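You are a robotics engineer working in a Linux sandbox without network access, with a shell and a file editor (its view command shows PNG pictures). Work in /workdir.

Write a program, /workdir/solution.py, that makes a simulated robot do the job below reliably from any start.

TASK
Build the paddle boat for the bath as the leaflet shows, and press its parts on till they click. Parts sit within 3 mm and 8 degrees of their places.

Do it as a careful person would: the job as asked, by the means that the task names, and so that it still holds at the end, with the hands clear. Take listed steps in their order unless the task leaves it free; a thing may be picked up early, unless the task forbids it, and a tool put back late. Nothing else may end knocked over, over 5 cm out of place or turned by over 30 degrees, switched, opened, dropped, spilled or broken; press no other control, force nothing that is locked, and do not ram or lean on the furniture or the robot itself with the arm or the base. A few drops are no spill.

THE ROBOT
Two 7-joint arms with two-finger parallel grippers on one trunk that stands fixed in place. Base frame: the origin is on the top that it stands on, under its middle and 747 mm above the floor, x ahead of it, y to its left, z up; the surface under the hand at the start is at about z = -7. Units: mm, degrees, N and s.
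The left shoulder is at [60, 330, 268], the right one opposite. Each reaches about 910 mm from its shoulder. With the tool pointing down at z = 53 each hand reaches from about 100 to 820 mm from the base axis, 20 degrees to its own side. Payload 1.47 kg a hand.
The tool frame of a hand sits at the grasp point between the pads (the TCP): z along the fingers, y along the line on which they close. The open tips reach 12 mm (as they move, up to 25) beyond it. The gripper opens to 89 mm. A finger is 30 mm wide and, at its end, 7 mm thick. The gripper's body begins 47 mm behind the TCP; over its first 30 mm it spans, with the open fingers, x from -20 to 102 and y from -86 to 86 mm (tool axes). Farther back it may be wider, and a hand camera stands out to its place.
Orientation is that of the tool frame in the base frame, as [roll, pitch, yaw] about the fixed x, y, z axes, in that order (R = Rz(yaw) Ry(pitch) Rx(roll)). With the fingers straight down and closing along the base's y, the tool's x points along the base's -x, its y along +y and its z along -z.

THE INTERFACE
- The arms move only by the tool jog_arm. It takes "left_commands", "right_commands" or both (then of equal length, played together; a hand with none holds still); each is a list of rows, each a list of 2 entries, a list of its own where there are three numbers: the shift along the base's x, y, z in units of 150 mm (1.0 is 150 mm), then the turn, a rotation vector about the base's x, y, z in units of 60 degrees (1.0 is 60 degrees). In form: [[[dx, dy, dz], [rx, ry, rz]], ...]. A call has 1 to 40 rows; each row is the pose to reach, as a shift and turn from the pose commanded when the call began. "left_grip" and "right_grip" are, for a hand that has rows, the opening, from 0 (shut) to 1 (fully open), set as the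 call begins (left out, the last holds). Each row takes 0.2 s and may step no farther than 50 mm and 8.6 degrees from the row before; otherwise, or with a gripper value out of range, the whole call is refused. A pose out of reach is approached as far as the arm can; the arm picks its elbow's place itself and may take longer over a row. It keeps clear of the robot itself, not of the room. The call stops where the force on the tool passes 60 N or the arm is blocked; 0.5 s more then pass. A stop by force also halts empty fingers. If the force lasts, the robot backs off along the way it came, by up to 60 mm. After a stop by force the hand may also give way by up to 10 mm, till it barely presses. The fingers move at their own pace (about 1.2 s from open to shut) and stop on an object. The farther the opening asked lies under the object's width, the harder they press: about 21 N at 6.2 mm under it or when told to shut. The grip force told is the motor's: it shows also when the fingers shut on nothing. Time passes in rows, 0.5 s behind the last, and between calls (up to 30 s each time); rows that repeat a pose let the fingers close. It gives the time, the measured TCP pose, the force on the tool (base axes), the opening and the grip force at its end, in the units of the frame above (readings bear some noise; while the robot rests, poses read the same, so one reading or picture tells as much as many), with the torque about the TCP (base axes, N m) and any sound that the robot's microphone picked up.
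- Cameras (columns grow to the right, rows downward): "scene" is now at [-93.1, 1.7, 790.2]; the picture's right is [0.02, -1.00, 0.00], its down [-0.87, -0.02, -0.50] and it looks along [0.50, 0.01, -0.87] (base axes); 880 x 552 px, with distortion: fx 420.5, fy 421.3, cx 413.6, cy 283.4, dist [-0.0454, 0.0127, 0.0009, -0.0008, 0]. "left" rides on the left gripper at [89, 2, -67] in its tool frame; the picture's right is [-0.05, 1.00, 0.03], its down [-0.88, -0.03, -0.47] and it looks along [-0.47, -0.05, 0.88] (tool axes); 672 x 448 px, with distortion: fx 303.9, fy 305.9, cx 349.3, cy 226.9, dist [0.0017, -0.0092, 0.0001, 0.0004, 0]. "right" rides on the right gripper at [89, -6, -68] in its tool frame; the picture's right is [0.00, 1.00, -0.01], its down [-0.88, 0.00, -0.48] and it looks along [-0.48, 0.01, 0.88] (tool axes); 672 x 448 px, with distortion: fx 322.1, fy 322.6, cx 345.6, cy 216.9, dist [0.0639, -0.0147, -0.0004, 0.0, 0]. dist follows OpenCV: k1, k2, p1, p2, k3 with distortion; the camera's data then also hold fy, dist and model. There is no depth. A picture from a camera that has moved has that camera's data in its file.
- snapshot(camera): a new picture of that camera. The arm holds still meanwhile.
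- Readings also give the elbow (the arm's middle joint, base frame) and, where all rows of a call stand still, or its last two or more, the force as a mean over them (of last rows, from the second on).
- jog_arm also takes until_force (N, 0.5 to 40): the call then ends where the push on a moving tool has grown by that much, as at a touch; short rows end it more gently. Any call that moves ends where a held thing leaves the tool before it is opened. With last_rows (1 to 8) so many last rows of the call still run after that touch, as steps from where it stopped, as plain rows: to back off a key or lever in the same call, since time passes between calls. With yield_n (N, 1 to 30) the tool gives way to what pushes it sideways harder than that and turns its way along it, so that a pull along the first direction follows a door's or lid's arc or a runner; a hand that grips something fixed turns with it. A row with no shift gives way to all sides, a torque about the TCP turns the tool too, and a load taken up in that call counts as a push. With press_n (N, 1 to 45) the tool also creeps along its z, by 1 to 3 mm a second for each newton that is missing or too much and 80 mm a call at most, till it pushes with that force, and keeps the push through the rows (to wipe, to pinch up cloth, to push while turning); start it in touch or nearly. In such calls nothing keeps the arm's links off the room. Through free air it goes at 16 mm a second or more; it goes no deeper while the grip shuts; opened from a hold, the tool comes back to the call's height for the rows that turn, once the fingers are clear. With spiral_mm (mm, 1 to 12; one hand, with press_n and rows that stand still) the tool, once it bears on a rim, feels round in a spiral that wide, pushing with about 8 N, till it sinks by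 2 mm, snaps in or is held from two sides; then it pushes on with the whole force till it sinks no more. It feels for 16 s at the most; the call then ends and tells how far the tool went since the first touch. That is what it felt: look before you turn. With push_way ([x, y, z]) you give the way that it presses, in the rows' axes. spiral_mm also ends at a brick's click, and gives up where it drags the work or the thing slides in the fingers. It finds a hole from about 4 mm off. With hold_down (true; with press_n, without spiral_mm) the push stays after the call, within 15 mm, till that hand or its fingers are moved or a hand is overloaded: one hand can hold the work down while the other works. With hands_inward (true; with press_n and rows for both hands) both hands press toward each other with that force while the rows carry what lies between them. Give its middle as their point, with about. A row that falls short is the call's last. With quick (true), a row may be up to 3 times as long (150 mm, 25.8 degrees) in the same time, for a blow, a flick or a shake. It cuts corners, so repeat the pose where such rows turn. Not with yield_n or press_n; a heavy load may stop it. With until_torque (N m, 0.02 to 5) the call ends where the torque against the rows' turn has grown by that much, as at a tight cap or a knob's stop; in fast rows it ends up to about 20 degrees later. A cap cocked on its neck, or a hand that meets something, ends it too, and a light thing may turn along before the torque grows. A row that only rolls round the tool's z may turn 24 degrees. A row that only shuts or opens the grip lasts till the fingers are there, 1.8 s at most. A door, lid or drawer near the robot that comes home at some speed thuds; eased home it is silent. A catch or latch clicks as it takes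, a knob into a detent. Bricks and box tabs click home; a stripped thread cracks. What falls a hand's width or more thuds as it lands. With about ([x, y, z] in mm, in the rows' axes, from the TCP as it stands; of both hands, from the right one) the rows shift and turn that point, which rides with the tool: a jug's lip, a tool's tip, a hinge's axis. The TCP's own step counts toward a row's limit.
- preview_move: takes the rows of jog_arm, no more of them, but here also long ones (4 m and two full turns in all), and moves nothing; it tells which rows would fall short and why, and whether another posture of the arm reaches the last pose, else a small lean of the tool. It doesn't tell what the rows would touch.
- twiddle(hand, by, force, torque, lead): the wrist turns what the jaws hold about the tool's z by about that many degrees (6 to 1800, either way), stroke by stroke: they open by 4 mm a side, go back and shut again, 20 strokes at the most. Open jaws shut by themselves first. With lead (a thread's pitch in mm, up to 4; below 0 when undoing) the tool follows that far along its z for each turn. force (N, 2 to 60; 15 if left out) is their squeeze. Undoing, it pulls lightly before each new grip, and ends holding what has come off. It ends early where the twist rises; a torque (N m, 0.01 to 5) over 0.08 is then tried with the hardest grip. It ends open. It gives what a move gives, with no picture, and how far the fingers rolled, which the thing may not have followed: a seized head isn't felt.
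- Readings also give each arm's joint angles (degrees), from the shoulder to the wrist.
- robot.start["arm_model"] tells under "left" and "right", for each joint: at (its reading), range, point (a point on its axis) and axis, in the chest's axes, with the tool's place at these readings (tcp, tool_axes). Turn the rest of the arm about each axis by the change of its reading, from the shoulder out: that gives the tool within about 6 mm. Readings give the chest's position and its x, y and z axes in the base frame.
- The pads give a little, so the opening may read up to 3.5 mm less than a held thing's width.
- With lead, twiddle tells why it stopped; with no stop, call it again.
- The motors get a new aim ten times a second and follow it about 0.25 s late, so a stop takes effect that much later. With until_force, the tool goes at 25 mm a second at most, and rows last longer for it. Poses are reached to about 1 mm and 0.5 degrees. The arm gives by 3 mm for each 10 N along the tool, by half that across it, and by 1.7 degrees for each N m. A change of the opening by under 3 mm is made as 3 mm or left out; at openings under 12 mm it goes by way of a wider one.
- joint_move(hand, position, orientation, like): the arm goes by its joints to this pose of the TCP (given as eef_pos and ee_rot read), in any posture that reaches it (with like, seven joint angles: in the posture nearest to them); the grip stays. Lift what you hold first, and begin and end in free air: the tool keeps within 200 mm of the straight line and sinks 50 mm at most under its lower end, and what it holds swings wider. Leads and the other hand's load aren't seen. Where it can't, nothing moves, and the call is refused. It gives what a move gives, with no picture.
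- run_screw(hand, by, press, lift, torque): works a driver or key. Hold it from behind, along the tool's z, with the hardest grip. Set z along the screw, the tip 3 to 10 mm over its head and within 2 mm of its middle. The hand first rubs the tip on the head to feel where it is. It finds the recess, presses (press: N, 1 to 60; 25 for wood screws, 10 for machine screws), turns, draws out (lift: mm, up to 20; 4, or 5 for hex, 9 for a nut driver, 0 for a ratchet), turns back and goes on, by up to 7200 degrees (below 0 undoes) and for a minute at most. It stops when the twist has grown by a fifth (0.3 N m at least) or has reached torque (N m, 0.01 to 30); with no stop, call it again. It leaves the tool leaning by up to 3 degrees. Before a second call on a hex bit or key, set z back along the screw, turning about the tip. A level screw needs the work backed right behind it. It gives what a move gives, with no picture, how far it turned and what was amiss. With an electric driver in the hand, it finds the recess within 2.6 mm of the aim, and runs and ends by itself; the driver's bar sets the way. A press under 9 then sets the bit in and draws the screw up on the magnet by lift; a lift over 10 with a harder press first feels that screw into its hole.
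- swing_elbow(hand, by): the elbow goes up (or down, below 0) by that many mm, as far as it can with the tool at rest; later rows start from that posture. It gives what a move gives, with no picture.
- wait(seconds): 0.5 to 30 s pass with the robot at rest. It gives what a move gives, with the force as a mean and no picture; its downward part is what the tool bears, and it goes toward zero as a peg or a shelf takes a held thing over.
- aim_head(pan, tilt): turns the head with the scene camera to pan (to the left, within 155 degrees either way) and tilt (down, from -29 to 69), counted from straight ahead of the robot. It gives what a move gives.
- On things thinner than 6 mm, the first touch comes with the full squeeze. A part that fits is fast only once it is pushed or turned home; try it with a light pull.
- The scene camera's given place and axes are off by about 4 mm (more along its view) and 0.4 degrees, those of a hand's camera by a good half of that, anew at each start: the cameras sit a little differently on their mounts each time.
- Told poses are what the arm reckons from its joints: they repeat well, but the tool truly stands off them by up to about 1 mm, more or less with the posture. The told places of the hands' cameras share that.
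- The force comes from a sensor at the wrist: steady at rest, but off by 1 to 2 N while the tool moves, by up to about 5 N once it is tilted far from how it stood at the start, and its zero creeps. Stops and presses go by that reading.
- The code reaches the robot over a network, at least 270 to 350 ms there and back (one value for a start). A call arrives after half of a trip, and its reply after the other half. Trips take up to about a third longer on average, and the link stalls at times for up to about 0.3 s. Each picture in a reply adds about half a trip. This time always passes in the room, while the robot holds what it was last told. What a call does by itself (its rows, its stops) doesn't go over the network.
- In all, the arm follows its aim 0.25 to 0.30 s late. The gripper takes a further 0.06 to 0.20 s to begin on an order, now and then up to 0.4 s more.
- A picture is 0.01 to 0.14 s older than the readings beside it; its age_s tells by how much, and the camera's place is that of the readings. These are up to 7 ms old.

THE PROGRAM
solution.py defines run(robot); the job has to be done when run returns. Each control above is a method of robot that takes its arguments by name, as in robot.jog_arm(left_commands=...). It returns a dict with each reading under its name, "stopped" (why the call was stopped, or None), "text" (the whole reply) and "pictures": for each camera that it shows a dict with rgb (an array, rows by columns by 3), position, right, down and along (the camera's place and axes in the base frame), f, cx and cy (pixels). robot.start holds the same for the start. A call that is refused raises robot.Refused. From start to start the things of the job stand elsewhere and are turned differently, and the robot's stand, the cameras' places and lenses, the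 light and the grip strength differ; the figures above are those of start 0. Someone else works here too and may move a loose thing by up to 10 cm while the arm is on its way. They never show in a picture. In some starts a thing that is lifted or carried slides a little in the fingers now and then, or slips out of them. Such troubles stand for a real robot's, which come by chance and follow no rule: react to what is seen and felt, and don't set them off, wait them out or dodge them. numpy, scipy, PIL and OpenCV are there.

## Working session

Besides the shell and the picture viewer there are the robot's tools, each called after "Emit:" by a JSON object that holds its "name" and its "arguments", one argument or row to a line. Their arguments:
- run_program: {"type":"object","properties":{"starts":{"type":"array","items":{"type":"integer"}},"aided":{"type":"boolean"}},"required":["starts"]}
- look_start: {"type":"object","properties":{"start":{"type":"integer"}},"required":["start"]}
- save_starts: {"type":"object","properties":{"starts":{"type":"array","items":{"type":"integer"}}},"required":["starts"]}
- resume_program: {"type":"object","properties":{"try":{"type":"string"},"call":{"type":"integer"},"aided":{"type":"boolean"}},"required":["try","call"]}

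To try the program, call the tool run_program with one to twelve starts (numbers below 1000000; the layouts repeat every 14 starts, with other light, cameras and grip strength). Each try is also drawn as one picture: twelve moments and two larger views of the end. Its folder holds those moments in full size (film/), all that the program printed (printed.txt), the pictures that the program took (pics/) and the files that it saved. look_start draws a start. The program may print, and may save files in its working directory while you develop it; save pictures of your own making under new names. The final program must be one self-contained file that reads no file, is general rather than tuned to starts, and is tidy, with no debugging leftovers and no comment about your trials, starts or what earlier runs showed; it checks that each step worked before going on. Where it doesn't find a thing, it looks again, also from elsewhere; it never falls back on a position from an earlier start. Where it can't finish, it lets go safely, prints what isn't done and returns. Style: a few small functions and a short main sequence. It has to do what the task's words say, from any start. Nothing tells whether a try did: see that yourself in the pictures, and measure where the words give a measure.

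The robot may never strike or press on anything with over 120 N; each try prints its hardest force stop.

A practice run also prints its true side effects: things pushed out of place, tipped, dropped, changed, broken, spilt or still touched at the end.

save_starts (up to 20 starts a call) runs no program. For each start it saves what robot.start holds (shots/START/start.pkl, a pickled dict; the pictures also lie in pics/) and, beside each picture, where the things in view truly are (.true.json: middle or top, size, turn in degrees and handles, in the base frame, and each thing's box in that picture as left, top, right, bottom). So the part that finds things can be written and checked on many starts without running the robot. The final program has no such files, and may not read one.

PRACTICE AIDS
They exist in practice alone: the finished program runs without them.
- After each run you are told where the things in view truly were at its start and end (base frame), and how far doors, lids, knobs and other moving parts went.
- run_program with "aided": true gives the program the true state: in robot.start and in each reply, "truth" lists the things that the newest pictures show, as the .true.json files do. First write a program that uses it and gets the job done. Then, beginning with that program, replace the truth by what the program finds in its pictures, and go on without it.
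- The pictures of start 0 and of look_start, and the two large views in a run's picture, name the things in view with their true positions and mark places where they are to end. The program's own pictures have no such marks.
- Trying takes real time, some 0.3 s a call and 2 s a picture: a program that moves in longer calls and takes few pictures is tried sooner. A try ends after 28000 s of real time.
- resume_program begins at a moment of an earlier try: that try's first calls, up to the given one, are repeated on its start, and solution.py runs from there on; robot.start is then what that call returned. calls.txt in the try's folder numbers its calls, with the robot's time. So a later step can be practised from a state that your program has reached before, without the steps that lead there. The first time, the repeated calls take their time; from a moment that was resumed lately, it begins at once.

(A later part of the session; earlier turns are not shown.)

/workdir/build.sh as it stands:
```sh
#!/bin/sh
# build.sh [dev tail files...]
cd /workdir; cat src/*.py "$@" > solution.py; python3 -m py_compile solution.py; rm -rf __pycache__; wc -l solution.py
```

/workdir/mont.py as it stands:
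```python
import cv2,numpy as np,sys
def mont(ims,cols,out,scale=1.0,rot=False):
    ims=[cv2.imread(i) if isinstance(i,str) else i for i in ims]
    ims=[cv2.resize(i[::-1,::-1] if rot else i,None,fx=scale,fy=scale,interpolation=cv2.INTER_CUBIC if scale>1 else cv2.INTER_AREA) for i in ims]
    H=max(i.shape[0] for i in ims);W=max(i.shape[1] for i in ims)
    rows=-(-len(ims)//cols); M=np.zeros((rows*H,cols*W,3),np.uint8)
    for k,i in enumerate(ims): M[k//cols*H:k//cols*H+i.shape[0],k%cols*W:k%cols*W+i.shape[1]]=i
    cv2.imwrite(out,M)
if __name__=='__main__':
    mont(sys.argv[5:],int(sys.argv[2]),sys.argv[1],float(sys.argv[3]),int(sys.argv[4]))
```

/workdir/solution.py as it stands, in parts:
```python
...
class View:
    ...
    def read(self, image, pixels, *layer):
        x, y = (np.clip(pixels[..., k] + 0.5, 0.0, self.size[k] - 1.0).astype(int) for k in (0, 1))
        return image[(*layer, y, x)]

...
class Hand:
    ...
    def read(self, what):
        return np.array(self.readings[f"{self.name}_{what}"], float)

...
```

Emit:
{"name": "resume_program", "arguments": {
  "try": "041_start117",
  "call": 806,
  "aided": true
}}

```text
start 117: the program ran to its end; ended at 2229 s after 230 calls; force stops 0; side effects: none; picture: runs/045_start117/film.png
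truly, at the start (base frame, mm): boat hull middle [263.0, 388.0, 28.0], turned 75.0 degrees; ballast block middle [505.0, 452.0, 21.0], turned -43.0 degrees; paddle wheel middle [253.0, 157.0, 33.0], turned -1.0 degrees; life ring middle [158.0, 560.0, 4.0], turned -171.0 degrees; boat cabin middle [419.0, 440.0, 25.0], turned -82.0 degrees; axle clip middle [366.0, 30.0, 12.0], turned 38.0 degrees; axle clip middle [183.0, 70.0, 12.0], turned 101.0 degrees; deck vent middle [90.0, 192.0, 9.0], turned 169.0 degrees; deck vent middle [403.0, 312.0, 15.0], turned -60.0 degrees; wheelhouse middle [233.0, 771.0, 14.0], turned -64.0 degrees; smokestack middle [407.0, 662.0, 17.0], turned -50.0 degrees; wheelhouse roof middle [476.0, 602.0, 12.0], turned 150.0 degrees; smokestack crown middle [268.0, 572.0, 12.0], turned 55.0 degrees; duck captain middle [434.0, 135.0, 17.0], turned 33.0 degrees; boat mast middle [331.0, 170.0, 13.0], turned 44.0 degrees; boat flag middle [196.0, 367.0, 13.0], turned -110.0 degrees
truly, at the end (base frame, mm): boat hull middle [380.0, 110.0, 28.0], turned 71.0 degrees; paddle wheel middle [342.0, 1.0, 40.0], turned 71.0 degrees; life ring middle [373.0, 89.0, 81.0], turned 89.0 degrees; boat cabin middle [380.0, 110.0, 62.0], turned 71.0 degrees; axle clip middle [309.0, 12.0, 54.0], turned -110.0 degrees; axle clip middle [374.0, -11.0, 54.0], turned 72.0 degrees; deck vent middle [380.0, 43.0, 59.0], turned 123.0 degrees; deck vent middle [338.0, 58.0, 59.0], turned 30.0 degrees; wheelhouse middle [387.0, 131.0, 91.0], turned 71.0 degrees; smokestack middle [373.0, 89.0, 99.0], turned -6.0 degrees; wheelhouse roof middle [387.0, 131.0, 109.0], turned 71.0 degrees; smokestack crown middle [373.0, 89.0, 124.0], turned 24.0 degrees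; duck captain middle [402.0, 174.0, 65.0], turned 72.0 degrees; boat mast middle [415.0, 209.0, 83.0], turned 68.0 degrees; boat flag middle [411.0, 199.0, 126.0], turned 72.0 degrees; bath boat board middle [358.0, 350.0, 1.0], turned -94.0 degrees
041_start117 1689.5
812 no way to take the flag
822 the fingers don't hold the part
851 the fingers don't hold the part
884 the fingers don't hold the part
wall 646 cpu 102 MB 427
```

Emit:
{"name": "resume_program", "arguments": {
  "try": "041_start108",
  "call": 233,
  "aided": true
}}

```text
start 108: the program ran to its end; ended at 841 s after 158 calls; force stops 0; side effects: none; picture: runs/046_start108/film.png
truly, at the start (base frame, mm): boat hull middle [262.0, 379.0, 27.0], turned 43.0 degrees; ballast block middle [232.0, 552.0, 13.0], turned -124.0 degrees; paddle wheel middle [210.0, 176.0, 28.0], turned 87.0 degrees; life ring middle [506.0, 573.0, 10.0], turned 81.0 degrees; boat cabin middle [471.0, 429.0, 24.0], turned -89.0 degrees; axle clip middle [514.0, 73.0, 12.0], turned -131.0 degrees; axle clip middle [227.0, 86.0, 12.0], turned -128.0 degrees; deck vent middle [364.0, 1.0, 12.0], turned -70.0 degrees; deck vent middle [424.0, -27.0, 8.0], turned -102.0 degrees; wheelhouse middle [199.0, 653.0, 13.0], turned 2.0 degrees; smokestack middle [537.0, 677.0, 9.0], turned 48.0 degrees; wheelhouse roof middle [298.0, 606.0, 11.0], turned -143.0 degrees; smokestack crown middle [531.0, 456.0, 12.0], turned -16.0 degrees; duck captain middle [347.0, 168.0, 16.0], turned -166.0 degrees; boat mast middle [397.0, 112.0, 12.0], turned 28.0 degrees; boat flag middle [414.0, 181.0, 12.0], turned 6.0 degrees
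truly, at the end (base frame, mm): boat hull middle [327.0, 243.0, 27.0], turned 60.0 degrees; paddle wheel middle [273.0, 146.0, 38.0], turned 61.0 degrees; life ring middle [506.0, 573.0, 10.0], turned 81.0 degrees; boat cabin middle [327.0, 243.0, 60.0], turned 60.0 degrees; axle clip middle [539.0, 13.0, 9.0], turned 170.0 degrees; axle clip middle [269.0, 23.0, 12.0], turned -146.0 degrees; deck vent middle [364.0, 1.0, 12.0], turned -70.0 degrees; deck vent middle [467.0, -22.0, 8.0], turned -84.0 degrees; smokestack middle [469.0, 713.0, 10.0], turned 153.0 degrees; smokestack crown middle [531.0, 456.0, 12.0], turned -16.0 degrees; duck captain middle [531.0, 307.0, 26.0], turned -151.0 degrees; boat mast middle [397.0, 112.0, 12.0], turned 28.0 degrees; boat flag middle [463.0, 227.0, 12.0], turned -18.0 degrees; bath boat board middle [411.0, 327.0, 1.0], turned -99.0 degrees
041_start108 465.7
291 no way to take the vent
wall 404 cpu 60 MB 297
```

```bash
cd /workdir; for r in 045_start117 046_start108; do echo == $r; grep "TAKE\|FAILED\|HANDOVER\|settle\|snap\|search\|SHOVE\|AFTER\|FOUND\|stopped\|width" runs/$r/trace.txt | cut -c1-170; done
```

```text
== 045_start117
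812    settle flag 0.13 [-0.9 -1.2 -0.8] [-0.6 -3.2 -0.9] err [ 5.5 -1.5  3.1] lean 88/115
812 SHOVE flag left 9999 [190.9 367.3  10.5] -> [270.9 367.3  10.5] [ 0.  -0.8 -0.6]
812 SHOVE flag right 9999 [190.9 367.3  10.5] -> [270.9 367.3  10.5] [ 0.  -0.8 -0.6]
812 FAILED no way to take the flag ['<module>', 'go', 'body', 'shove']
816    HANDOVER
816 TAKE flag left cost 208 (19,1) lean 32/32 w 27.1 [190.9 367.7  10.9] L116 -> [358.  440.   23.4] L116 t 1715.0
822    width 0.0
822 FAILED the fingers don't hold the part ['grip_part', 'check_grip']
844    settle flag 0.80 [-0.1  0.8 -2.5] [-1.8  5.6 15.9] err [0.8 0.7 0.1] lean 113/111
844    HANDOVER
844 TAKE flag left cost 219 (23,2) lean 36/36 w 27.1 [185.8 367.7   9.5] L113 -> [355.4 442.1  22.3] L113 t 1782.5
851      jog l [0 0 0] [0 0 0] -> [185.3 372.7  41.1] F [-0.1 -0.7  1.3] 0.0  stopped in row 1 (left hand): the held t
851    width 0.0
851 FAILED the fingers don't hold the part ['grip_part', 'check_grip']
877    settle flag 0.34 [-1.  -0.8 -1.8] [-1.6  4.   0.3] err [4.4 2.7 1.6] lean 110/109
877    HANDOVER
877 TAKE flag left cost 246 (39,1) lean 39/39 w 27.1 [180.4 364.5   6.5] L110 -> [360.  440.1  21.3] L110 t 1863.8
884    width 0.0
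884 FAILED the fingers don't hold the part ['grip_part', 'check_grip']
912    settle flag 0.19 [-1.7 -2.9 -2.1] [ 1.3  5.4 -4.4] err [5.9 6.4 1.5] lean 104/90
912    HANDOVER
912 SHOVE flag left 151 [173.2 355.9   4.4] -> [173.2 435.9   4.4] [-0.5  0.  -0.9]
912 SHOVE flag right 9999 [173.2 355.9   4.4] -> [253.2 355.9   4.4] [ 0.  -0.8 -0.6]
932    settle flag 0.26 [ 0.6 -3.5 -1.6] [-0.7  2.9 -5.4] err [-1.3  5.5 -0.8] lean 89/90
932    HANDOVER
932 TAKE flag left cost 354 (21,0) lean 32/32 w 24.6 [176.7 427.8   4.6] L92 -> [348.1 468.6  14.3] L92 t 2008.1
959    HANDOVER
959 TAKE flag left cost 0 (4,3) lean 14/90 w 24.6 [352.5 484.   11. ] L90 -> [216.9  71.8 220.6] L0 t 2074.3
996 TAKE flag left cost 17 (2,1) lean 0/0 w 16.2 [199.3  64.   17.9] L0 -> [414.8 209.3 113.4] L0 t 2154.8
1013      jog l [  0.2  -0.2 -14.6] [-0.  -0.   0.1] -> [414.9 208.8 154.5] F [-0.3 -0.3 -0.2] 16.5  stopped in row 10 (left hand): the force
1028      jog l [-0. -0. -8.] [0 0 0] -> [415.8 209.4 164.3] F [-0.3 -0.6 -0.1] 0.0  stopped in row 4 (left hand): the force 
1032      jog l [-2.9  0.7 -7. ] [0.4 1.1 0. ] -> [416.3 209.5 162.9] F [ 0.6  1.2 25.1] 0.0 snap 
== 046_start108
237 SHOVE clip left 80 [227.2  86.   12.7] -> [267.2  16.7  12.7] [-0.3 -0.2 -0.9]
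237 SHOVE clip right 73 [227.2  86.   12.7] -> [267.2  16.7  12.7] [-0. -0. -1.]
249 AFTER [267.   16.   12.7]
260    settle clip 0.14 [-0.5  2.2 -0.4] [-0.  -0.4 -0.8] err [-2.5 -4.7  0.4] lean 0/0
260 FOUND [268.9  23.1  12.7] err [-0.1  0.1  0.7] lean 0/0
264 SHOVE clip left 50 [515.2  72.9  12.7] -> [555.2   3.6  12.7] [ 0.2  0.1 -1. ]
264 SHOVE clip right 60 [515.2  72.9  12.7] -> [555.2   3.6  12.7] [ 0.3  0.2 -0.9]
276 AFTER [555.5   3.2  12.7]
287    settle clip 0.01 [ 0.3  0.7 -0.5] [ 3.9 -2.   1.7] err [16.6 -9.6  3.2] lean 4/19
287 FOUND [538.6  12.5   9.8] err [-0.4 -0.5  0.8] lean 20/19
291 SHOVE vent left 9999 [363.7   0.7  11.8] -> [443.7   0.7  11.8] [ 0.  -0.8 -0.6]
291 SHOVE vent right 9999 [363.7   0.7  11.8] -> [443.7   0.7  11.8] [ 0.  -0.8 -0.6]
291 FAILED no way to take the vent ['<module>', 'go', 'body', 'shove']
295 SHOVE vent left 122 [423.7 -27.6   8.7] -> [502.5 -41.4   8.7] [-0.  -0.2 -1. ]
295 SHOVE vent right 121 [423.7 -27.6   8.7] -> [502.5 -41.4   8.7] [-0.  -0.2 -1. ]
307 AFTER [503.3 -42.    8.7]
318    settle vent 0.00 [0.2 1.1 1.2] [-0.1 -0.2  0.9] err [ 36.4 -19.1   1.8] lean 86/84
318    settle vent 0.15 [-0.6  0.4  0.1] [ 0.9  5.2 14.5] err [22.  -2.9 -1.8] lean 93/84
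318    settle vent 0.11 [0.1 0.2 0.8] [ 2.6 -0.6  8.1] err [22.4 -2.7 -3.8] lean 103/84
318    settle vent 0.19 [-2.7  0.2  1.2] [-0.2 -2.5 -4.3] err [19.8 -1.8 -3. ] lean 101/84
318    settle vent 0.14 [-0.7  0.   0.2] [  3.6   3.9 -13.6] err [22.  -2.1 -2. ] lean 94/84
318    settle vent 0.15 [-3.5  0.1 -1. ] [ 0.5  0.8 -2.9] err [18.9 -1.   1.8] lean 77/84
318    settle vent 0.17 [-2.9  0.4 -1. ] [-0.6  7.6  7.3] err [19.7 -2.2  0.3] lean 82/84
322    search vent 7 0.75 err [ 0.8  0.3 -0.1] lean 84/84
333 FOUND [467.7 -21.6   8.4] err [0.7 0.4 0.4] lean 84/84
339 SHOVE stack left 53 [536.9 677.   10.6] -> [467.6 717.   10.6] [-0. -0. -1.]
339 SHOVE stack right 9999 [536.9 677.   10.6] -> [616.9 677.   10.6] [ 0.  -0.8 -0.6]
349 AFTER [467.7 716.9  10.6]
360    settle stack 0.37 [-2.1 -1.1 -0.4] [1.7 0.3 7.7] err [-1.   0.9 -0.3] lean 90/90
360 FOUND [469.5 712.9  10.3] err [ 0.5 -0.1  0.3] lean 90/90
364 SHOVE flag left 92 [413.4 180.4  13.1] -> [464.9 241.7  13.1] [-0.1  0.1 -1. ]
364 SHOVE flag right 91 [413.4 180.4  13.1] -> [464.9 241.7  13.1] [ 0. -0. -1.]
375 AFTER [464.7 240.8  13.1]
389    settle duck 0.10 [ 0.4 -1.5 -2.2] [-5.9  1.8  0.8] err [-1.8  6.   0.2] lean 21/0
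389    settle duck 0.23 [ 0.7 -0.6 -1.9] [-0.1  5.1  1.3] err [-3.2 -0.5  1.6] lean 11/0
389    settle duck 0.21 [ 0.2  0.5 -2.2] [-4.8  1.4  9.8] err [-1.3 -3.1  1.3] lean 11/0
389    settle duck 0.18 [-0.2  0.6 -2.5] [-1.2 -6.3  8. ] err [ 1.3 -3.5  0.9] lean 12/0
389    settle duck 0.12 [-2.2 -0.2  0.2] [-0.9  1.   5.9] err [4.3 1.1 3.1] lean 17/0
389    settle duck 0.16 [-1.  -1.2 -2.5] [  2.    0.8 -13.7] err [3.6 2.6 0.6] lean 15/0
389    settle flag 0.04 [-5.4  1.9  0.1] [-0.5  0.5 15.4] err [ 0.1 13.6  1.4] lean 90/90
389 FOUND [462.9 227.2  13.1] err [-0.1  0.2  1.1] lean 90/90
```

```bash
cd /workdir && ./build.sh && cp solution.py dev/final_047.py && rm -rf src_047 && cp -r src src_047 && md5sum solution.py && awk 'length>120{print FILENAME": "FNR}' solution.py; grep -n "truth\|open(\|pickle\|print(" solution.py; python3 - <<'E'
import ast,re
s=open('/workdir/solution.py').read(); t=ast.parse(s)
names=set()
for n in ast.walk(t):
    if isinstance(n,(ast.FunctionDef,ast.ClassDef)): names.add(n.name)
for n in t.body:
    if isinstance(n,ast.Assign):
        for x in ast.walk(n.targets[0]):
            if isinstance(x,ast.Name): names.add(x.id)
print('unused:',[n for n in names if len(re.findall(r'\b'+n+r'\b',s))<2])
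E
sed -n '/^def plan_shove/,/^def hull_sites/p;/^def mount/,/^def persist/p' solution.py
```

```text
2053 solution.py
30cc40748396ee1530ca680bdbb4b62f  solution.py
2050:        print(f"Stopped: {failure}. Not fitted:", ", ".join(p.name for p in bench.parts[1:] if not p.mounted))
unused: []
def plan_shove(bench, hand, part):
    """The best way to push a part over the ground with the side of the shut fingertips, out of a tight spot."""
    heading, side, tilt = grid(range(0, 360, 10), [-90, 90], range(-50, 51, 10)).T
    ways, skin = np.insert(circle(heading), 2, 0, 1), apply(part.at, part.shape.skin)
    lever = ((skin.mean(0) - skin) @ ways.T).max(0)
    tips = [*skin.mean(0)[:2], skin[:, 2].min() + 3.5] - ways * (lever[:, None] + 14)
    starts = np.array([pose(tip) @ yawed(a) @ tipped(180 + t, 0) @ pose((15.5 * np.sign(t), 0, -fingertip(0)))
                       for tip, a, t in zip(tips, heading + side, tilt)])
    half = np.array([pose(40 * way) for way in ways])
    space, goals = Space(bench, hand, PARKED, [part]), half @ half @ part.at
    stops = [visits(space, tools, 0, (0, 0)) for tools in (starts, half @ starts, half @ half @ starts)]
    spots, balls = part.middle + 80 * ways, np.r_[space.balls, space.feet]
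    room = (cdist(spots, balls[:, :3]) - balls[:, 3]).min(1)
    costs = sum(stop.cost for stop in stops) + 2 * lever + 300 * np.exp(-room / 40)
    costs += 3 * bench.restless * bench.random.random(len(costs))
    blocked = np.minimum(*(space.hand_gaps(at, part.shape.skin, slice(1))[:, 0] for at in (half @ part.at, goals))) < -3
    costs[blocked | (bench.inside_board(spots) < min(bench.inside_board(part.middle), 0) - 30)] = np.inf
    i = costs.argmin()
    start, _, end = (Stop(*(v[i] for v in stop)) for stop in stops)
    return Plan(costs[i], hand, 0, start, goals[i], end)


def hull_sites(bench):
def mount(bench, part):
    """Stands a part up within reach, if need be, and fits it."""
    if part.name == "clip":
        centre_wheel(bench)
    for moves in range(7):
        locate(bench, part)
        if part.name == "flag" and abs(part.at[2, 1]) > 0.8 and hand_over(bench, part):
            continue
        aslant = moves > 1
        plan = plan_fitting(bench, part, 25 if aslant else 6) if aslant or lean(part.at) < 50 else NO_PLAN
        staging = plan_staging(bench, part, bench.hull.at, 85 + 150 * moves) if plan.cost > 30 else NO_PLAN
        if plan.cost < staging.cost + 25 + 50 * moves:
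            return fit_on(bench, part, plan)
        if staging.cost < np.inf:
            carry(bench, part, staging)
        else:
            shove(bench, part)
    raise Failed(f"the {part.name} can't be brought within reach")


def persist(bench, step, *arguments):
```

Emit:
{"name": "run_program", "arguments": {
  "starts": [127,128,129,130,131,132,133,134,136,137,138,139]
}}

```text
start 127: the program ran to its end; ended at 2037 s after 971 calls; force stops 0; side effects: none; picture: runs/047_start127/film.png
truly, at the start (base frame, mm): boat hull middle [283.0, 321.0, 31.0], turned -153.0 degrees; ballast block middle [239.0, 519.0, 16.0], turned -85.0 degrees; paddle wheel middle [506.0, 96.0, 35.0], turned 64.0 degrees; life ring middle [476.0, 353.0, 12.0], turned 19.0 degrees; boat cabin middle [499.0, 465.0, 27.0], turned -165.0 degrees; axle clip middle [396.0, 168.0, 14.0], turned -100.0 degrees; axle clip middle [353.0, 55.0, 14.0], turned -97.0 degrees; deck vent middle [358.0, 141.0, 17.0], turned 47.0 degrees; deck vent middle [209.0, 103.0, 14.0], turned 169.0 degrees; wheelhouse middle [595.0, 606.0, 21.0], turned 167.0 degrees; smokestack middle [373.0, 608.0, 19.0], turned -139.0 degrees; wheelhouse roof middle [259.0, 593.0, 7.0], turned -14.0 degrees; smokestack crown middle [341.0, 462.0, 14.0], turned -66.0 degrees; duck captain middle [430.0, 27.0, 19.0], turned -94.0 degrees; boat mast middle [528.0, 182.0, 15.0], turned -149.0 degrees; boat flag middle [440.0, -55.0, 14.0], turned 104.0 degrees
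truly, at the end (base frame, mm): boat hull middle [326.0, 103.0, 31.0], turned -98.0 degrees; paddle wheel middle [341.0, 221.0, 42.0], turned 82.0 degrees; life ring middle [329.0, 125.0, 85.0], turned -39.0 degrees; boat cabin middle [326.0, 103.0, 66.0], turned -97.0 degrees; axle clip middle [306.0, 225.0, 57.0], turned -98.0 degrees; axle clip middle [377.0, 216.0, 57.0], turned -98.0 degrees; deck vent middle [311.0, 170.0, 63.0], turned -5.0 degrees; deck vent middle [358.0, 164.0, 63.0], turned -5.0 degrees; wheelhouse middle [323.0, 79.0, 96.0], turned 83.0 degrees; smokestack middle [329.0, 125.0, 104.0], turned 66.0 degrees; wheelhouse roof middle [323.0, 79.0, 114.0], turned -97.0 degrees; smokestack crown middle [329.0, 125.0, 129.0], turned -151.0 degrees; duck captain middle [316.0, 33.0, 68.0], turned -99.0 degrees; boat mast middle [311.0, -6.0, 87.0], turned 15.0 degrees; boat flag middle [313.0, 6.0, 132.0], turned -99.0 degrees; folded pajama top middle [532.0, -363.0, 30.0], turned -12.0 degrees

start 128: the program ran to its end; ended at 2608 s after 1252 calls; force stops 1, the hardest at 62 N; side effects: none; picture: runs/047_start128/film.png
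truly, at the start (base frame, mm): boat hull middle [530.0, -60.0, 27.0], turned 1.0 degrees; ballast block middle [467.0, 23.0, 20.0], turned 111.0 degrees; paddle wheel middle [756.0, -44.0, 31.0], turned -1.0 degrees; life ring middle [362.0, -120.0, 11.0], turned -79.0 degrees; boat cabin middle [330.0, 20.0, 24.0], turned -59.0 degrees; axle clip middle [835.0, -64.0, 12.0], turned -88.0 degrees; axle clip middle [716.0, -128.0, 12.0], turned 166.0 degrees; deck vent middle [661.0, 106.0, 15.0], turned 103.0 degrees; deck vent middle [820.0, 83.0, 15.0], turned -48.0 degrees; wheelhouse middle [219.0, 101.0, 20.0], turned 48.0 degrees; smokestack middle [257.0, 0.0, 16.0], turned 128.0 degrees; wheelhouse roof middle [247.0, -124.0, 12.0], turned 174.0 degrees; smokestack crown middle [404.0, -142.0, 12.0], turned -6.0 degrees; duck captain middle [548.0, -226.0, 10.0], turned -136.0 degrees; boat mast middle [600.0, 11.0, 13.0], turned 122.0 degrees; boat flag middle [685.0, 36.0, 12.0], turned -76.0 degrees
truly, at the end (base frame, mm): boat hull middle [479.0, -30.0, 27.0], turned -66.0 degrees; paddle wheel middle [436.0, 66.0, 37.0], turned 113.0 degrees; life ring middle [471.0, -13.0, 74.0], turned -90.0 degrees; boat cabin middle [479.0, -30.0, 58.0], turned -66.0 degrees; axle clip middle [408.0, 53.0, 50.0], turned 114.0 degrees; axle clip middle [466.0, 79.0, 50.0], turned -67.0 degrees; deck vent middle [475.0, 31.0, 55.0], turned -159.0 degrees; deck vent middle [437.0, 14.0, 55.0], turned -80.0 degrees; wheelhouse middle [487.0, -49.0, 84.0], turned 113.0 degrees; smokestack middle [471.0, -12.0, 91.0], turned -38.0 degrees; wheelhouse roof middle [487.0, -49.0, 100.0], turned 113.0 degrees; smokestack crown middle [471.0, -12.0, 114.0], turned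 48.0 degrees; duck captain middle [504.0, -87.0, 60.0], turned -66.0 degrees; boat mast middle [518.0, -119.0, 76.0], turned 117.0 degrees; boat flag middle [514.0, -109.0, 116.0], turned -66.0 degrees; boat leaflet middle [523.0, 306.0, 128.0], turned -1.0 degrees

start 129: the program ran to its end; ended at 1945 s after 888 calls; force stops 0; side effects: none; picture: runs/047_start129/film.png
truly, at the start (base frame, mm): boat hull middle [271.0, 365.0, 23.0], turned -99.0 degrees; paddle wheel middle [377.0, 138.0, 28.0], turned 170.0 degrees; life ring middle [479.0, 574.0, 7.0], turned 74.0 degrees; boat cabin middle [446.0, 416.0, 20.0], turned 107.0 degrees; axle clip middle [214.0, 161.0, 8.0], turned -121.0 degrees; axle clip middle [269.0, -3.0, 2.0], turned 122.0 degrees; deck vent middle [331.0, 199.0, 11.0], turned -21.0 degrees; deck vent middle [232.0, 96.0, 11.0], turned -105.0 degrees; wheelhouse middle [350.0, 689.0, 17.0], turned -179.0 degrees; smokestack middle [240.0, 776.0, 6.0], turned -13.0 degrees; wheelhouse roof middle [484.0, 668.0, 8.0], turned -21.0 degrees; smokestack crown middle [379.0, 574.0, 8.0], turned 71.0 degrees; duck captain middle [319.0, 292.0, 12.0], turned -136.0 degrees; boat mast middle [402.0, 8.0, 6.0], turned -101.0 degrees; boat flag middle [434.0, 204.0, 9.0], turned -165.0 degrees; bath boat board middle [329.0, 367.0, -2.0], turned -92.0 degrees
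truly, at the end (base frame, mm): boat hull middle [376.0, 209.0, 23.0], turned -87.0 degrees; paddle wheel middle [371.0, 317.0, 34.0], turned 93.0 degrees; life ring middle [376.0, 229.0, 73.0], turned -54.0 degrees; boat cabin middle [376.0, 209.0, 56.0], turned -88.0 degrees; axle clip middle [403.0, 319.0, 47.0], turned -86.0 degrees; axle clip middle [338.0, 316.0, 47.0], turned 91.0 degrees; deck vent middle [394.0, 269.0, 53.0], turned 60.0 degrees; deck vent middle [352.0, 267.0, 53.0], turned 87.0 degrees; wheelhouse middle [377.0, 187.0, 83.0], turned 92.0 degrees; smokestack middle [375.0, 229.0, 90.0], turned -26.0 degrees; wheelhouse roof middle [377.0, 187.0, 99.0], turned -87.0 degrees; smokestack crown middle [375.0, 229.0, 114.0], turned 40.0 degrees; duck captain middle [379.0, 144.0, 57.0], turned -87.0 degrees; boat mast middle [380.0, 109.0, 75.0], turned 67.0 degrees; boat flag middle [379.0, 119.0, 116.0], turned -86.0 degrees; bath boat board middle [329.0, 367.0, -2.0], turned -92.0 degrees

start 130: the program ran to its end; ended at 1885 s after 880 calls; force stops 0; side effects: none; picture: runs/047_start130/film.png
truly, at the start (base frame, mm): boat hull middle [468.0, 46.0, 23.0], turned 16.0 degrees; ballast block middle [328.0, -59.0, 15.0], turned 34.0 degrees; paddle wheel middle [670.0, 40.0, 28.0], turned -15.0 degrees; life ring middle [117.0, 160.0, 5.0], turned 43.0 degrees; boat cabin middle [220.0, 93.0, 20.0], turned 77.0 degrees; axle clip middle [680.0, 250.0, 7.0], turned -140.0 degrees; axle clip middle [525.0, 252.0, 7.0], turned -133.0 degrees; deck vent middle [406.0, 129.0, 10.0], turned -36.0 degrees; deck vent middle [622.0, 251.0, 10.0], turned 16.0 degrees; wheelhouse middle [70.0, -131.0, 9.0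], turned -160.0 degrees; smokestack middle [158.0, 12.0, 11.0], turned -172.0 degrees; wheelhouse roof middle [336.0, 192.0, 6.0], turned 1.0 degrees; smokestack crown middle [329.0, 102.0, 7.0], turned 31.0 degrees; duck captain middle [722.0, 248.0, 11.0], turned -7.0 degrees; boat mast middle [610.0, 161.0, 8.0], turned -120.0 degrees; boat flag middle [379.0, 262.0, 7.0], turned 4.0 degrees
truly, at the end (base frame, mm): boat hull middle [456.0, 52.0, 23.0], turned 88.0 degrees; paddle wheel middle [451.0, -64.0, 34.0], turned 88.0 degrees; life ring middle [455.0, 31.0, 76.0], turned 172.0 degrees; boat cabin middle [456.0, 52.0, 57.0], turned 88.0 degrees; axle clip middle [486.0, -66.0, 48.0], turned -91.0 degrees; axle clip middle [416.0, -63.0, 48.0], turned -93.0 degrees; deck vent middle [431.0, -10.0, 54.0], turned -49.0 degrees; deck vent middle [476.0, -12.0, 54.0], turned -98.0 degrees; wheelhouse middle [457.0, 75.0, 87.0], turned 88.0 degrees; smokestack middle [456.0, 30.0, 94.0], turned -17.0 degrees; wheelhouse roof middle [457.0, 75.0, 104.0], turned 88.0 degrees; smokestack crown middle [456.0, 30.0, 120.0], turned -5.0 degrees; duck captain middle [459.0, 121.0, 60.0], turned 88.0 degrees; boat mast middle [461.0, 159.0, 78.0], turned -68.0 degrees; boat flag middle [461.0, 148.0, 122.0], turned 88.0 degrees; boat leaflet middle [373.0, 390.0, 124.0], turned 14.0 degrees

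start 131: the program ran to its end; ended at 1906 s after 897 calls; force stops 0; side effects: none; picture: runs/047_start131/film.png
truly, at the start (base frame, mm): boat hull middle [263.0, 388.0, 28.0], turned 75.0 degrees; ballast block middle [505.0, 452.0, 21.0], turned -43.0 degrees; paddle wheel middle [253.0, 157.0, 33.0], turned -1.0 degrees; life ring middle [158.0, 560.0, 4.0], turned -171.0 degrees; boat cabin middle [419.0, 440.0, 25.0], turned -82.0 degrees; axle clip middle [366.0, 30.0, 12.0], turned 38.0 degrees; axle clip middle [183.0, 70.0, 12.0], turned 101.0 degrees; deck vent middle [173.0, 207.0, 12.0], turned 159.0 degrees; deck vent middle [402.0, 313.0, 15.0], turned -60.0 degrees; wheelhouse middle [233.0, 771.0, 14.0], turned -64.0 degrees; smokestack middle [407.0, 662.0, 17.0], turned -50.0 degrees; wheelhouse roof middle [476.0, 602.0, 12.0], turned 150.0 degrees; smokestack crown middle [268.0, 572.0, 12.0], turned 55.0 degrees; duck captain middle [434.0, 135.0, 17.0], turned 33.0 degrees; boat mast middle [330.0, 169.0, 13.0], turned 44.0 degrees; boat flag middle [196.0, 367.0, 13.0], turned -110.0 degrees
truly, at the end (base frame, mm): boat hull middle [391.0, 113.0, 28.0], turned 82.0 degrees; paddle wheel middle [374.0, -1.0, 40.0], turned 81.0 degrees; life ring middle [388.0, 92.0, 81.0], turned 93.0 degrees; boat cabin middle [391.0, 113.0, 62.0], turned 82.0 degrees; axle clip middle [408.0, -6.0, 54.0], turned 82.0 degrees; axle clip middle [340.0, 4.0, 54.0], turned -99.0 degrees; deck vent middle [404.0, 47.0, 59.0], turned 46.0 degrees; deck vent middle [359.0, 54.0, 59.0], turned -24.0 degrees; wheelhouse middle [394.0, 135.0, 91.0], turned 81.0 degrees; smokestack middle [388.0, 91.0, 99.0], turned -103.0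 degrees; wheelhouse roof middle [394.0, 135.0, 109.0], turned 81.0 degrees; smokestack crown middle [388.0, 91.0, 124.0], turned 30.0 degrees; duck captain middle [401.0, 180.0, 65.0], turned 82.0 degrees; boat mast middle [406.0, 218.0, 83.0], turned 83.0 degrees; boat flag middle [403.0, 207.0, 126.0], turned 75.0 degrees; bath boat board middle [357.0, 350.0, 1.0], turned -94.0 degrees

start 132: the program ran to its end; ended at 2244 s after 1089 calls; force stops 0; side effects: none; picture: runs/047_start132/film.png
truly, at the start (base frame, mm): boat hull middle [536.0, -153.0, 26.0], turned -9.0 degrees; ballast block middle [297.0, -147.0, 18.0], turned 113.0 degrees; paddle wheel middle [663.0, -104.0, 30.0], turned -115.0 degrees; life ring middle [433.0, 27.0, 9.0], turned 49.0 degrees; boat cabin middle [400.0, -282.0, 16.0], turned -59.0 degrees; axle clip middle [769.0, -117.0, 10.0], turned 59.0 degrees; axle clip middle [862.0, -69.0, 10.0], turned -76.0 degrees; deck vent middle [512.0, -71.0, 13.0], turned -103.0 degrees; deck vent middle [819.0, -81.0, 13.0], turned 21.0 degrees; wheelhouse middle [178.0, -240.0, 12.0], turned 23.0 degrees; smokestack middle [118.0, -136.0, 8.0], turned 33.0 degrees; wheelhouse roof middle [191.0, -6.0, 7.0], turned 121.0 degrees; smokestack crown middle [382.0, -31.0, 10.0], turned -1.0 degrees; duck captain middle [609.0, -1.0, 14.0], turned -77.0 degrees; boat mast middle [555.0, -226.0, 11.0], turned 142.0 degrees; boat flag middle [745.0, -207.0, 11.0], turned 178.0 degrees
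truly, at the end (base frame, mm): boat hull middle [312.0, -90.0, 26.0], turned 91.0 degrees; paddle wheel middle [315.0, -201.0, 36.0], turned -89.0 degrees; life ring middle [313.0, -111.0, 76.0], turned -61.0 degrees; boat cabin middle [312.0, -90.0, 58.0], turned 91.0 degrees; axle clip middle [348.0, -200.0, 50.0], turned -89.0 degrees; axle clip middle [281.0, -201.0, 50.0], turned -90.0 degrees; deck vent middle [292.0, -151.0, 55.0], turned -136.0 degrees; deck vent middle [335.0, -150.0, 55.0], turned -62.0 degrees; wheelhouse middle [312.0, -68.0, 86.0], turned -89.0 degrees; smokestack middle [313.0, -111.0, 93.0], turned -120.0 degrees; wheelhouse roof middle [312.0, -68.0, 103.0], turned 91.0 degrees; smokestack crown middle [313.0, -111.0, 117.0], turned -76.0 degrees; duck captain middle [311.0, -25.0, 60.0], turned 91.0 degrees; boat mast middle [311.0, 12.0, 78.0], turned -15.0 degrees; boat flag middle [311.0, 1.0, 120.0], turned 91.0 degrees

start 133: the program ran to its end; ended at 1888 s after 914 calls; force stops 0; side effects: none; picture: runs/047_start133/film.png
truly, at the start (base frame, mm): boat hull middle [251.0, 374.0, 25.0], turned -92.0 degrees; ballast block middle [391.0, 516.0, 18.0], turned 41.0 degrees; paddle wheel middle [328.0, 183.0, 29.0], turned 16.0 degrees; life ring middle [351.0, 450.0, 9.0], turned -46.0 degrees; boat cabin middle [196.0, 612.0, 22.0], turned -85.0 degrees; axle clip middle [176.0, 124.0, 8.0], turned 148.0 degrees; axle clip middle [189.0, 281.0, 10.0], turned 69.0 degrees; deck vent middle [162.0, 50.0, 13.0], turned -170.0 degrees; deck vent middle [375.0, 237.0, 13.0], turned 170.0 degrees; wheelhouse middle [474.0, 682.0, 18.0], turned 57.0 degrees; smokestack middle [301.0, 747.0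, 8.0], turned 152.0 degrees; wheelhouse roof middle [195.0, 791.0, 3.0], turned -54.0 degrees; smokestack crown middle [125.0, 478.0, 3.0], turned 106.0 degrees; duck captain middle [391.0, 377.0, 14.0], turned 151.0 degrees; boat mast middle [186.0, 213.0, 11.0], turned 99.0 degrees; boat flag middle [428.0, 257.0, 10.0], turned 105.0 degrees
truly, at the end (base frame, mm): boat hull middle [328.0, 148.0, 25.0], turned 99.0 degrees; paddle wheel middle [346.0, 41.0, 36.0], turned 99.0 degrees; life ring middle [332.0, 129.0, 75.0], turned -161.0 degrees; boat cabin middle [328.0, 148.0, 57.0], turned 99.0 degrees; axle clip middle [378.0, 47.0, 49.0], turned 99.0 degrees; axle clip middle [314.0, 36.0, 49.0], turned -81.0 degrees; deck vent middle [359.0, 94.0, 54.0], turned 7.0 degrees; deck vent middle [317.0, 87.0, 54.0], turned -9.0 degrees; wheelhouse middle [325.0, 170.0, 84.0], turned -81.0 degrees; smokestack middle [332.0, 128.0, 92.0], turned -52.0 degrees; wheelhouse roof middle [325.0, 170.0, 101.0], turned 99.0 degrees; smokestack crown middle [332.0, 128.0, 115.0], turned 6.0 degrees; duck captain middle [318.0, 212.0, 59.0], turned 98.0 degrees; boat mast middle [313.0, 247.0, 77.0], turned 3.0 degrees; boat flag middle [314.0, 236.0, 117.0], turned 95.0 degrees; bath boat board middle [341.0, 378.0, -1.0], turned -89.0 degrees

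start 134: the program ran to its end; ended at 1898 s after 924 calls; force stops 0; side effects: none; picture: runs/047_start134/film.png
truly, at the start (base frame, mm): boat hull middle [550.0, -261.0, 25.0], turned 81.0 degrees; ballast block middle [394.0, -205.0, 17.0], turned -175.0 degrees; paddle wheel middle [725.0, -170.0, 30.0], turned 108.0 degrees; life ring middle [281.0, -99.0, 7.0], turned 35.0 degrees; boat cabin middle [423.0, -137.0, 22.0], turned -7.0 degrees; axle clip middle [722.0, -283.0, 8.0], turned -7.0 degrees; axle clip middle [869.0, -296.0, 8.0], turned -115.0 degrees; deck vent middle [767.0, -70.0, 11.0], turned 71.0 degrees; deck vent middle [705.0, -62.0, 11.0], turned -151.0 degrees; wheelhouse middle [352.0, 87.0, 17.0], turned 109.0 degrees; smokestack middle [283.0, 15.0, 13.0], turned -45.0 degrees; wheelhouse roof middle [508.0, -42.0, 8.0], turned 178.0 degrees; smokestack crown middle [527.0, 46.0, 8.0], turned -21.0 degrees; duck captain middle [647.0, -86.0, 13.0], turned 50.0 degrees; boat mast middle [843.0, -174.0, 9.0], turned -150.0 degrees; boat flag middle [653.0, -22.0, 9.0], turned -23.0 degrees
truly, at the end (base frame, mm): boat hull middle [401.0, -121.0, 25.0], turned 77.0 degrees; paddle wheel middle [374.0, -238.0, 37.0], turned -103.0 degrees; life ring middle [395.0, -144.0, 79.0], turned 44.0 degrees; boat cabin middle [401.0, -121.0, 60.0], turned 77.0 degrees; axle clip middle [339.0, -230.0, 51.0], turned -103.0 degrees; axle clip middle [409.0, -246.0, 51.0], turned 76.0 degrees; deck vent middle [363.0, -180.0, 57.0], turned 45.0 degrees; deck vent middle [409.0, -190.0, 57.0], turned -45.0 degrees; wheelhouse middle [406.0, -98.0, 90.0], turned 77.0 degrees; smokestack middle [396.0, -143.0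, 98.0], turned -40.0 degrees; wheelhouse roof middle [406.0, -98.0, 109.0], turned 75.0 degrees; smokestack crown middle [396.0, -143.0, 124.0], turned -65.0 degrees; duck captain middle [416.0, -52.0, 62.0], turned 77.0 degrees; boat mast middle [425.0, -14.0, 82.0], turned -147.0 degrees; boat flag middle [422.0, -25.0, 127.0], turned 77.0 degrees

start 136: the program ran to its end; ended at 2541 s after 1161 calls; force stops 0; side effects: none; picture: runs/047_start136/film.png
truly, at the start (base frame, mm): boat hull middle [262.0, 379.0, 27.0], turned 43.0 degrees; paddle wheel middle [210.0, 176.0, 28.0], turned 87.0 degrees; life ring middle [506.0, 573.0, 10.0], turned 81.0 degrees; boat cabin middle [471.0, 429.0, 24.0], turned -89.0 degrees; axle clip middle [514.0, 73.0, 12.0], turned -131.0 degrees; axle clip middle [227.0, 86.0, 12.0], turned -128.0 degrees; deck vent middle [378.0, -95.0, 8.0], turned 65.0 degrees; deck vent middle [426.0, -26.0, 8.0], turned -78.0 degrees; wheelhouse middle [199.0, 653.0, 13.0], turned 2.0 degrees; smokestack middle [537.0, 677.0, 9.0], turned 48.0 degrees; wheelhouse roof middle [298.0, 606.0, 11.0], turned -143.0 degrees; smokestack crown middle [531.0, 456.0, 12.0], turned -16.0 degrees; duck captain middle [347.0, 168.0, 16.0], turned -166.0 degrees; boat mast middle [397.0, 112.0, 12.0], turned 28.0 degrees; boat flag middle [414.0, 181.0, 12.0], turned 6.0 degrees; folded pajama top middle [560.0, -319.0, 29.0], turned -8.0 degrees
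truly, at the end (base frame, mm): boat hull middle [346.0, 93.0, 27.0], turned 76.0 degrees; paddle wheel middle [321.0, -16.0, 38.0], turned 76.0 degrees; life ring middle [341.0, 72.0, 78.0], turned 16.0 degrees; boat cabin middle [346.0, 93.0, 60.0], turned 76.0 degrees; axle clip middle [353.0, -23.0, 51.0], turned 77.0 degrees; axle clip middle [288.0, -7.0, 51.0], turned -103.0 degrees; deck vent middle [353.0, 29.0, 57.0], turned 177.0 degrees; deck vent middle [311.0, 39.0, 57.0], turned -153.0 degrees; wheelhouse middle [351.0, 114.0, 88.0], turned -104.0 degrees; smokestack middle [341.0, 73.0, 95.0], turned -61.0 degrees; wheelhouse roof middle [351.0, 114.0, 104.0], turned 76.0 degrees; smokestack crown middle [341.0, 73.0, 119.0], turned -64.0 degrees; duck captain middle [362.0, 157.0, 62.0], turned 78.0 degrees; boat mast middle [370.0, 192.0, 80.0], turned -159.0 degrees; boat flag middle [368.0, 181.0, 121.0], turned 77.0 degrees; bath boat board middle [411.0, 327.0, 1.0], turned -99.0 degrees

start 137: the program ran to its end; ended at 1842 s after 873 calls; force stops 0; side effects: none; picture: runs/047_start137/film.png
truly, at the start (base frame, mm): boat hull middle [247.0, 390.0, 30.0], turned -87.0 degrees; ballast block middle [182.0, 616.0, 22.0], turned 131.0 degrees; paddle wheel middle [327.0, 207.0, 34.0], turned -85.0 degrees; life ring middle [157.0, 441.0, 12.0], turned 64.0 degrees; boat cabin middle [345.0, 596.0, 27.0], turned -142.0 degrees; axle clip middle [166.0, 343.0, 14.0], turned 53.0 degrees; axle clip middle [167.0, 219.0, 14.0], turned 33.0 degrees; deck vent middle [418.0, 141.0, 17.0], turned -18.0 degrees; deck vent middle [481.0, 217.0, 17.0], turned 30.0 degrees; wheelhouse middle [282.0, 705.0, 23.0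], turned 56.0 degrees; smokestack middle [360.0, 727.0, 18.0], turned 89.0 degrees; wheelhouse roof middle [124.0, 670.0, 11.0], turned 19.0 degrees; smokestack crown middle [450.0, 433.0, 14.0], turned -16.0 degrees; duck captain middle [333.0, 370.0, 18.0], turned 12.0 degrees; boat mast middle [425.0, 93.0, 15.0], turned -26.0 degrees; boat flag middle [384.0, 333.0, 14.0], turned 115.0 degrees
truly, at the end (base frame, mm): boat hull middle [308.0, 150.0, 30.0], turned 67.0 degrees; paddle wheel middle [264.0, 43.0, 41.0], turned -113.0 degrees; life ring middle [300.0, 131.0, 82.0], turned -99.0 degrees; boat cabin middle [308.0, 150.0, 64.0], turned 67.0 degrees; axle clip middle [231.0, 58.0, 55.0], turned -115.0 degrees; axle clip middle [295.0, 31.0, 55.0], turned 66.0 degrees; deck vent middle [304.0, 83.0, 61.0], turned -113.0 degrees; deck vent middle [263.0, 101.0, 61.0], turned -79.0 degrees; wheelhouse middle [317.0, 171.0, 93.0], turned 67.0 degrees; smokestack middle [300.0, 130.0, 100.0], turned 48.0 degrees; wheelhouse roof middle [317.0, 171.0, 110.0], turned 68.0 degrees; smokestack crown middle [300.0, 130.0, 125.0], turned -174.0 degrees; duck captain middle [335.0, 212.0, 66.0], turned 64.0 degrees; boat mast middle [350.0, 247.0, 84.0], turned -75.0 degrees; boat flag middle [345.0, 237.0, 128.0], turned 66.0 degrees; boat leaflet middle [592.0, 410.0, 138.0], turned -87.0 degrees

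start 138: the program ran to its end; ended at 2656 s after 1187 calls; force stops 0; side effects: none; picture: runs/047_start138/film.png
truly, at the start (base frame, mm): boat hull middle [509.0, 50.0, 28.0], turned 25.0 degrees; ballast block middle [342.0, -157.0, 13.0], turned -35.0 degrees; paddle wheel middle [716.0, 36.0, 32.0], turned 131.0 degrees; life ring middle [434.0, -72.0, 10.0], turned 40.0 degrees; boat cabin middle [406.0, 158.0, 25.0], turned -14.0 degrees; axle clip middle [699.0, 182.0, 12.0], turned -116.0 degrees; axle clip middle [798.0, 254.0, 12.0], turned 153.0 degrees; deck vent middle [853.0, 144.0, 12.0], turned -37.0 degrees; deck vent middle [659.0, 254.0, 15.0], turned -177.0 degrees; wheelhouse middle [313.0, -231.0, 14.0], turned -175.0 degrees; smokestack middle [62.0, -33.0, 10.0], turned -15.0 degrees; wheelhouse roof middle [168.0, 94.0, 11.0], turned 46.0 degrees; smokestack crown middle [271.0, 139.0, 12.0], turned 89.0 degrees; duck captain middle [744.0, 288.0, 16.0], turned 120.0 degrees; boat mast middle [784.0, 83.0, 12.0], turned 109.0 degrees; boat flag middle [460.0, 208.0, 12.0], turned 124.0 degrees
truly, at the end (base frame, mm): boat hull middle [542.0, 52.0, 28.0], turned 81.0 degrees; paddle wheel middle [522.0, -63.0, 39.0], turned -99.0 degrees; life ring middle [538.0, 31.0, 80.0], turned -19.0 degrees; boat cabin middle [542.0, 52.0, 62.0], turned 80.0 degrees; axle clip middle [489.0, -56.0, 53.0], turned 80.0 degrees; axle clip middle [557.0, -68.0, 53.0], turned -99.0 degrees; deck vent middle [554.0, -14.0, 59.0], turned -112.0 degrees; deck vent middle [510.0, -6.0, 59.0], turned -155.0 degrees; wheelhouse middle [546.0, 74.0, 91.0], turned 80.0 degrees; smokestack middle [539.0, 31.0, 98.0],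 turned 116.0 degrees; wheelhouse roof middle [546.0, 74.0, 108.0], turned 81.0 degrees; smokestack crown middle [539.0, 31.0, 123.0], turned 157.0 degrees; duck captain middle [554.0, 119.0, 64.0], turned 81.0 degrees; boat mast middle [560.0, 157.0, 82.0], turned -20.0 degrees; boat flag middle [558.0, 146.0, 126.0], turned 82.0 degrees; boat leaflet middle [435.0, 381.0, 139.0], turned 16.0 degrees

start 139: the program ran to its end; ended at 2184 s after 1048 calls; force stops 0; side effects: none; picture: runs/047_start139/film.png
truly, at the start (base frame, mm): boat hull middle [238.0, 361.0, 24.0], turned -75.0 degrees; ballast block middle [82.0, 588.0, 9.0], turned 13.0 degrees; paddle wheel middle [195.0, 103.0, 29.0], turned -127.0 degrees; life ring middle [441.0, 480.0, 5.0], turned 162.0 degrees; boat cabin middle [210.0, 567.0, 21.0], turned 118.0 degrees; axle clip middle [136.0, 399.0, 0.0], turned -83.0 degrees; axle clip middle [299.0, 80.0, 7.0], turned 159.0 degrees; deck vent middle [325.0, 418.0, 10.0], turned 40.0 degrees; deck vent middle [446.0, 259.0, 10.0], turned -138.0 degrees; wheelhouse middle [126.0, 708.0, 10.0], turned -41.0 degrees; smokestack middle [395.0, 625.0, 12.0], turned 180.0 degrees; wheelhouse roof middle [320.0, 689.0, 7.0], turned 75.0 degrees; smokestack crown middle [158.0, 452.0, 7.0], turned -69.0 degrees; duck captain middle [417.0, 160.0, 12.0], turned -86.0 degrees; boat mast middle [409.0, 18.0, 5.0], turned -74.0 degrees; boat flag middle [418.0, 353.0, 8.0], turned 150.0 degrees
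truly, at the end (base frame, mm): boat hull middle [282.0, 134.0, 24.0], turned 90.0 degrees; paddle wheel middle [283.0, 13.0, 36.0], turned -90.0 degrees; life ring middle [282.0, 111.0, 79.0], turned -76.0 degrees; boat cabin middle [282.0, 134.0, 59.0], turned 90.0 degrees; axle clip middle [319.0, 13.0, 50.0], turned -91.0 degrees; axle clip middle [246.0, 13.0, 50.0], turned 90.0 degrees; deck vent middle [259.0, 68.0, 56.0], turned -172.0 degrees; deck vent middle [306.0, 68.0, 56.0], turned -127.0 degrees; wheelhouse middle [282.0, 157.0, 90.0], turned 90.0 degrees; smokestack middle [282.0, 111.0, 98.0], turned -45.0 degrees; wheelhouse roof middle [282.0, 157.0, 108.0], turned -89.0 degrees; smokestack crown middle [282.0, 111.0, 124.0], turned -170.0 degrees; duck captain middle [282.0, 205.0, 62.0], turned 91.0 degrees; boat mast middle [282.0, 245.0, 81.0], turned -19.0 degrees; boat flag middle [283.0, 233.0, 126.0], turned 91.0 degrees; boat leaflet middle [590.0, 370.0, 119.0], turned -86.0 degrees
```

```bash
cd /workdir && md5sum solution.py dev/final_047.py && wc -l solution.py && ls runs | tail -15 && for s in 128 136 138 132 131; do echo "== $s"; ls runs/047_start$s; cat runs/047_start$s/printed.txt | tail -5; done; cat dev/mont.py
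```

```text
30cc40748396ee1530ca680bdbb4b62f  solution.py
30cc40748396ee1530ca680bdbb4b62f  dev/final_047.py
2053 solution.py
044_start117
045_start117
046_start108
047_start127
047_start128
047_start129
047_start130
047_start131
047_start132
047_start133
047_start134
047_start136
047_start137
047_start138
047_start139
== 128
calls.txt
film
film.png
pics
printed.txt
solution.py
== 136
calls.txt
film
film.png
pics
printed.txt
solution.py
== 138
calls.txt
film
film.png
pics
printed.txt
solution.py
== 132
calls.txt
film
film.png
pics
printed.txt
solution.py
== 131
calls.txt
film
film.png
pics
printed.txt
solution.py
import sys,glob,os
from PIL import Image, ImageDraw
run,a,b=sys.argv[1],int(sys.argv[2]),int(sys.argv[3])
fs=sorted(glob.glob(f"runs/{run}/pics/*.png"),key=lambda f:int(os.path.basename(f).split('_')[0]))
fs=[f for f in fs if a<=int(os.path.basename(f).split('_')[0])<=b][:30]
C=5;W,H=384,256
im=Image.new("RGB",(W*C,H*((len(fs)+C-1)//C)))
for k,f in enumerate(fs):
    p=Image.open(f).convert("RGB").resize((W,H))
    ImageDraw.Draw(p).text((4,4),os.path.basename(f),fill=(255,0,255))
    im.paste(p,(k%C*W,k//C*H))
im.save("/tmp/mont.png")
```

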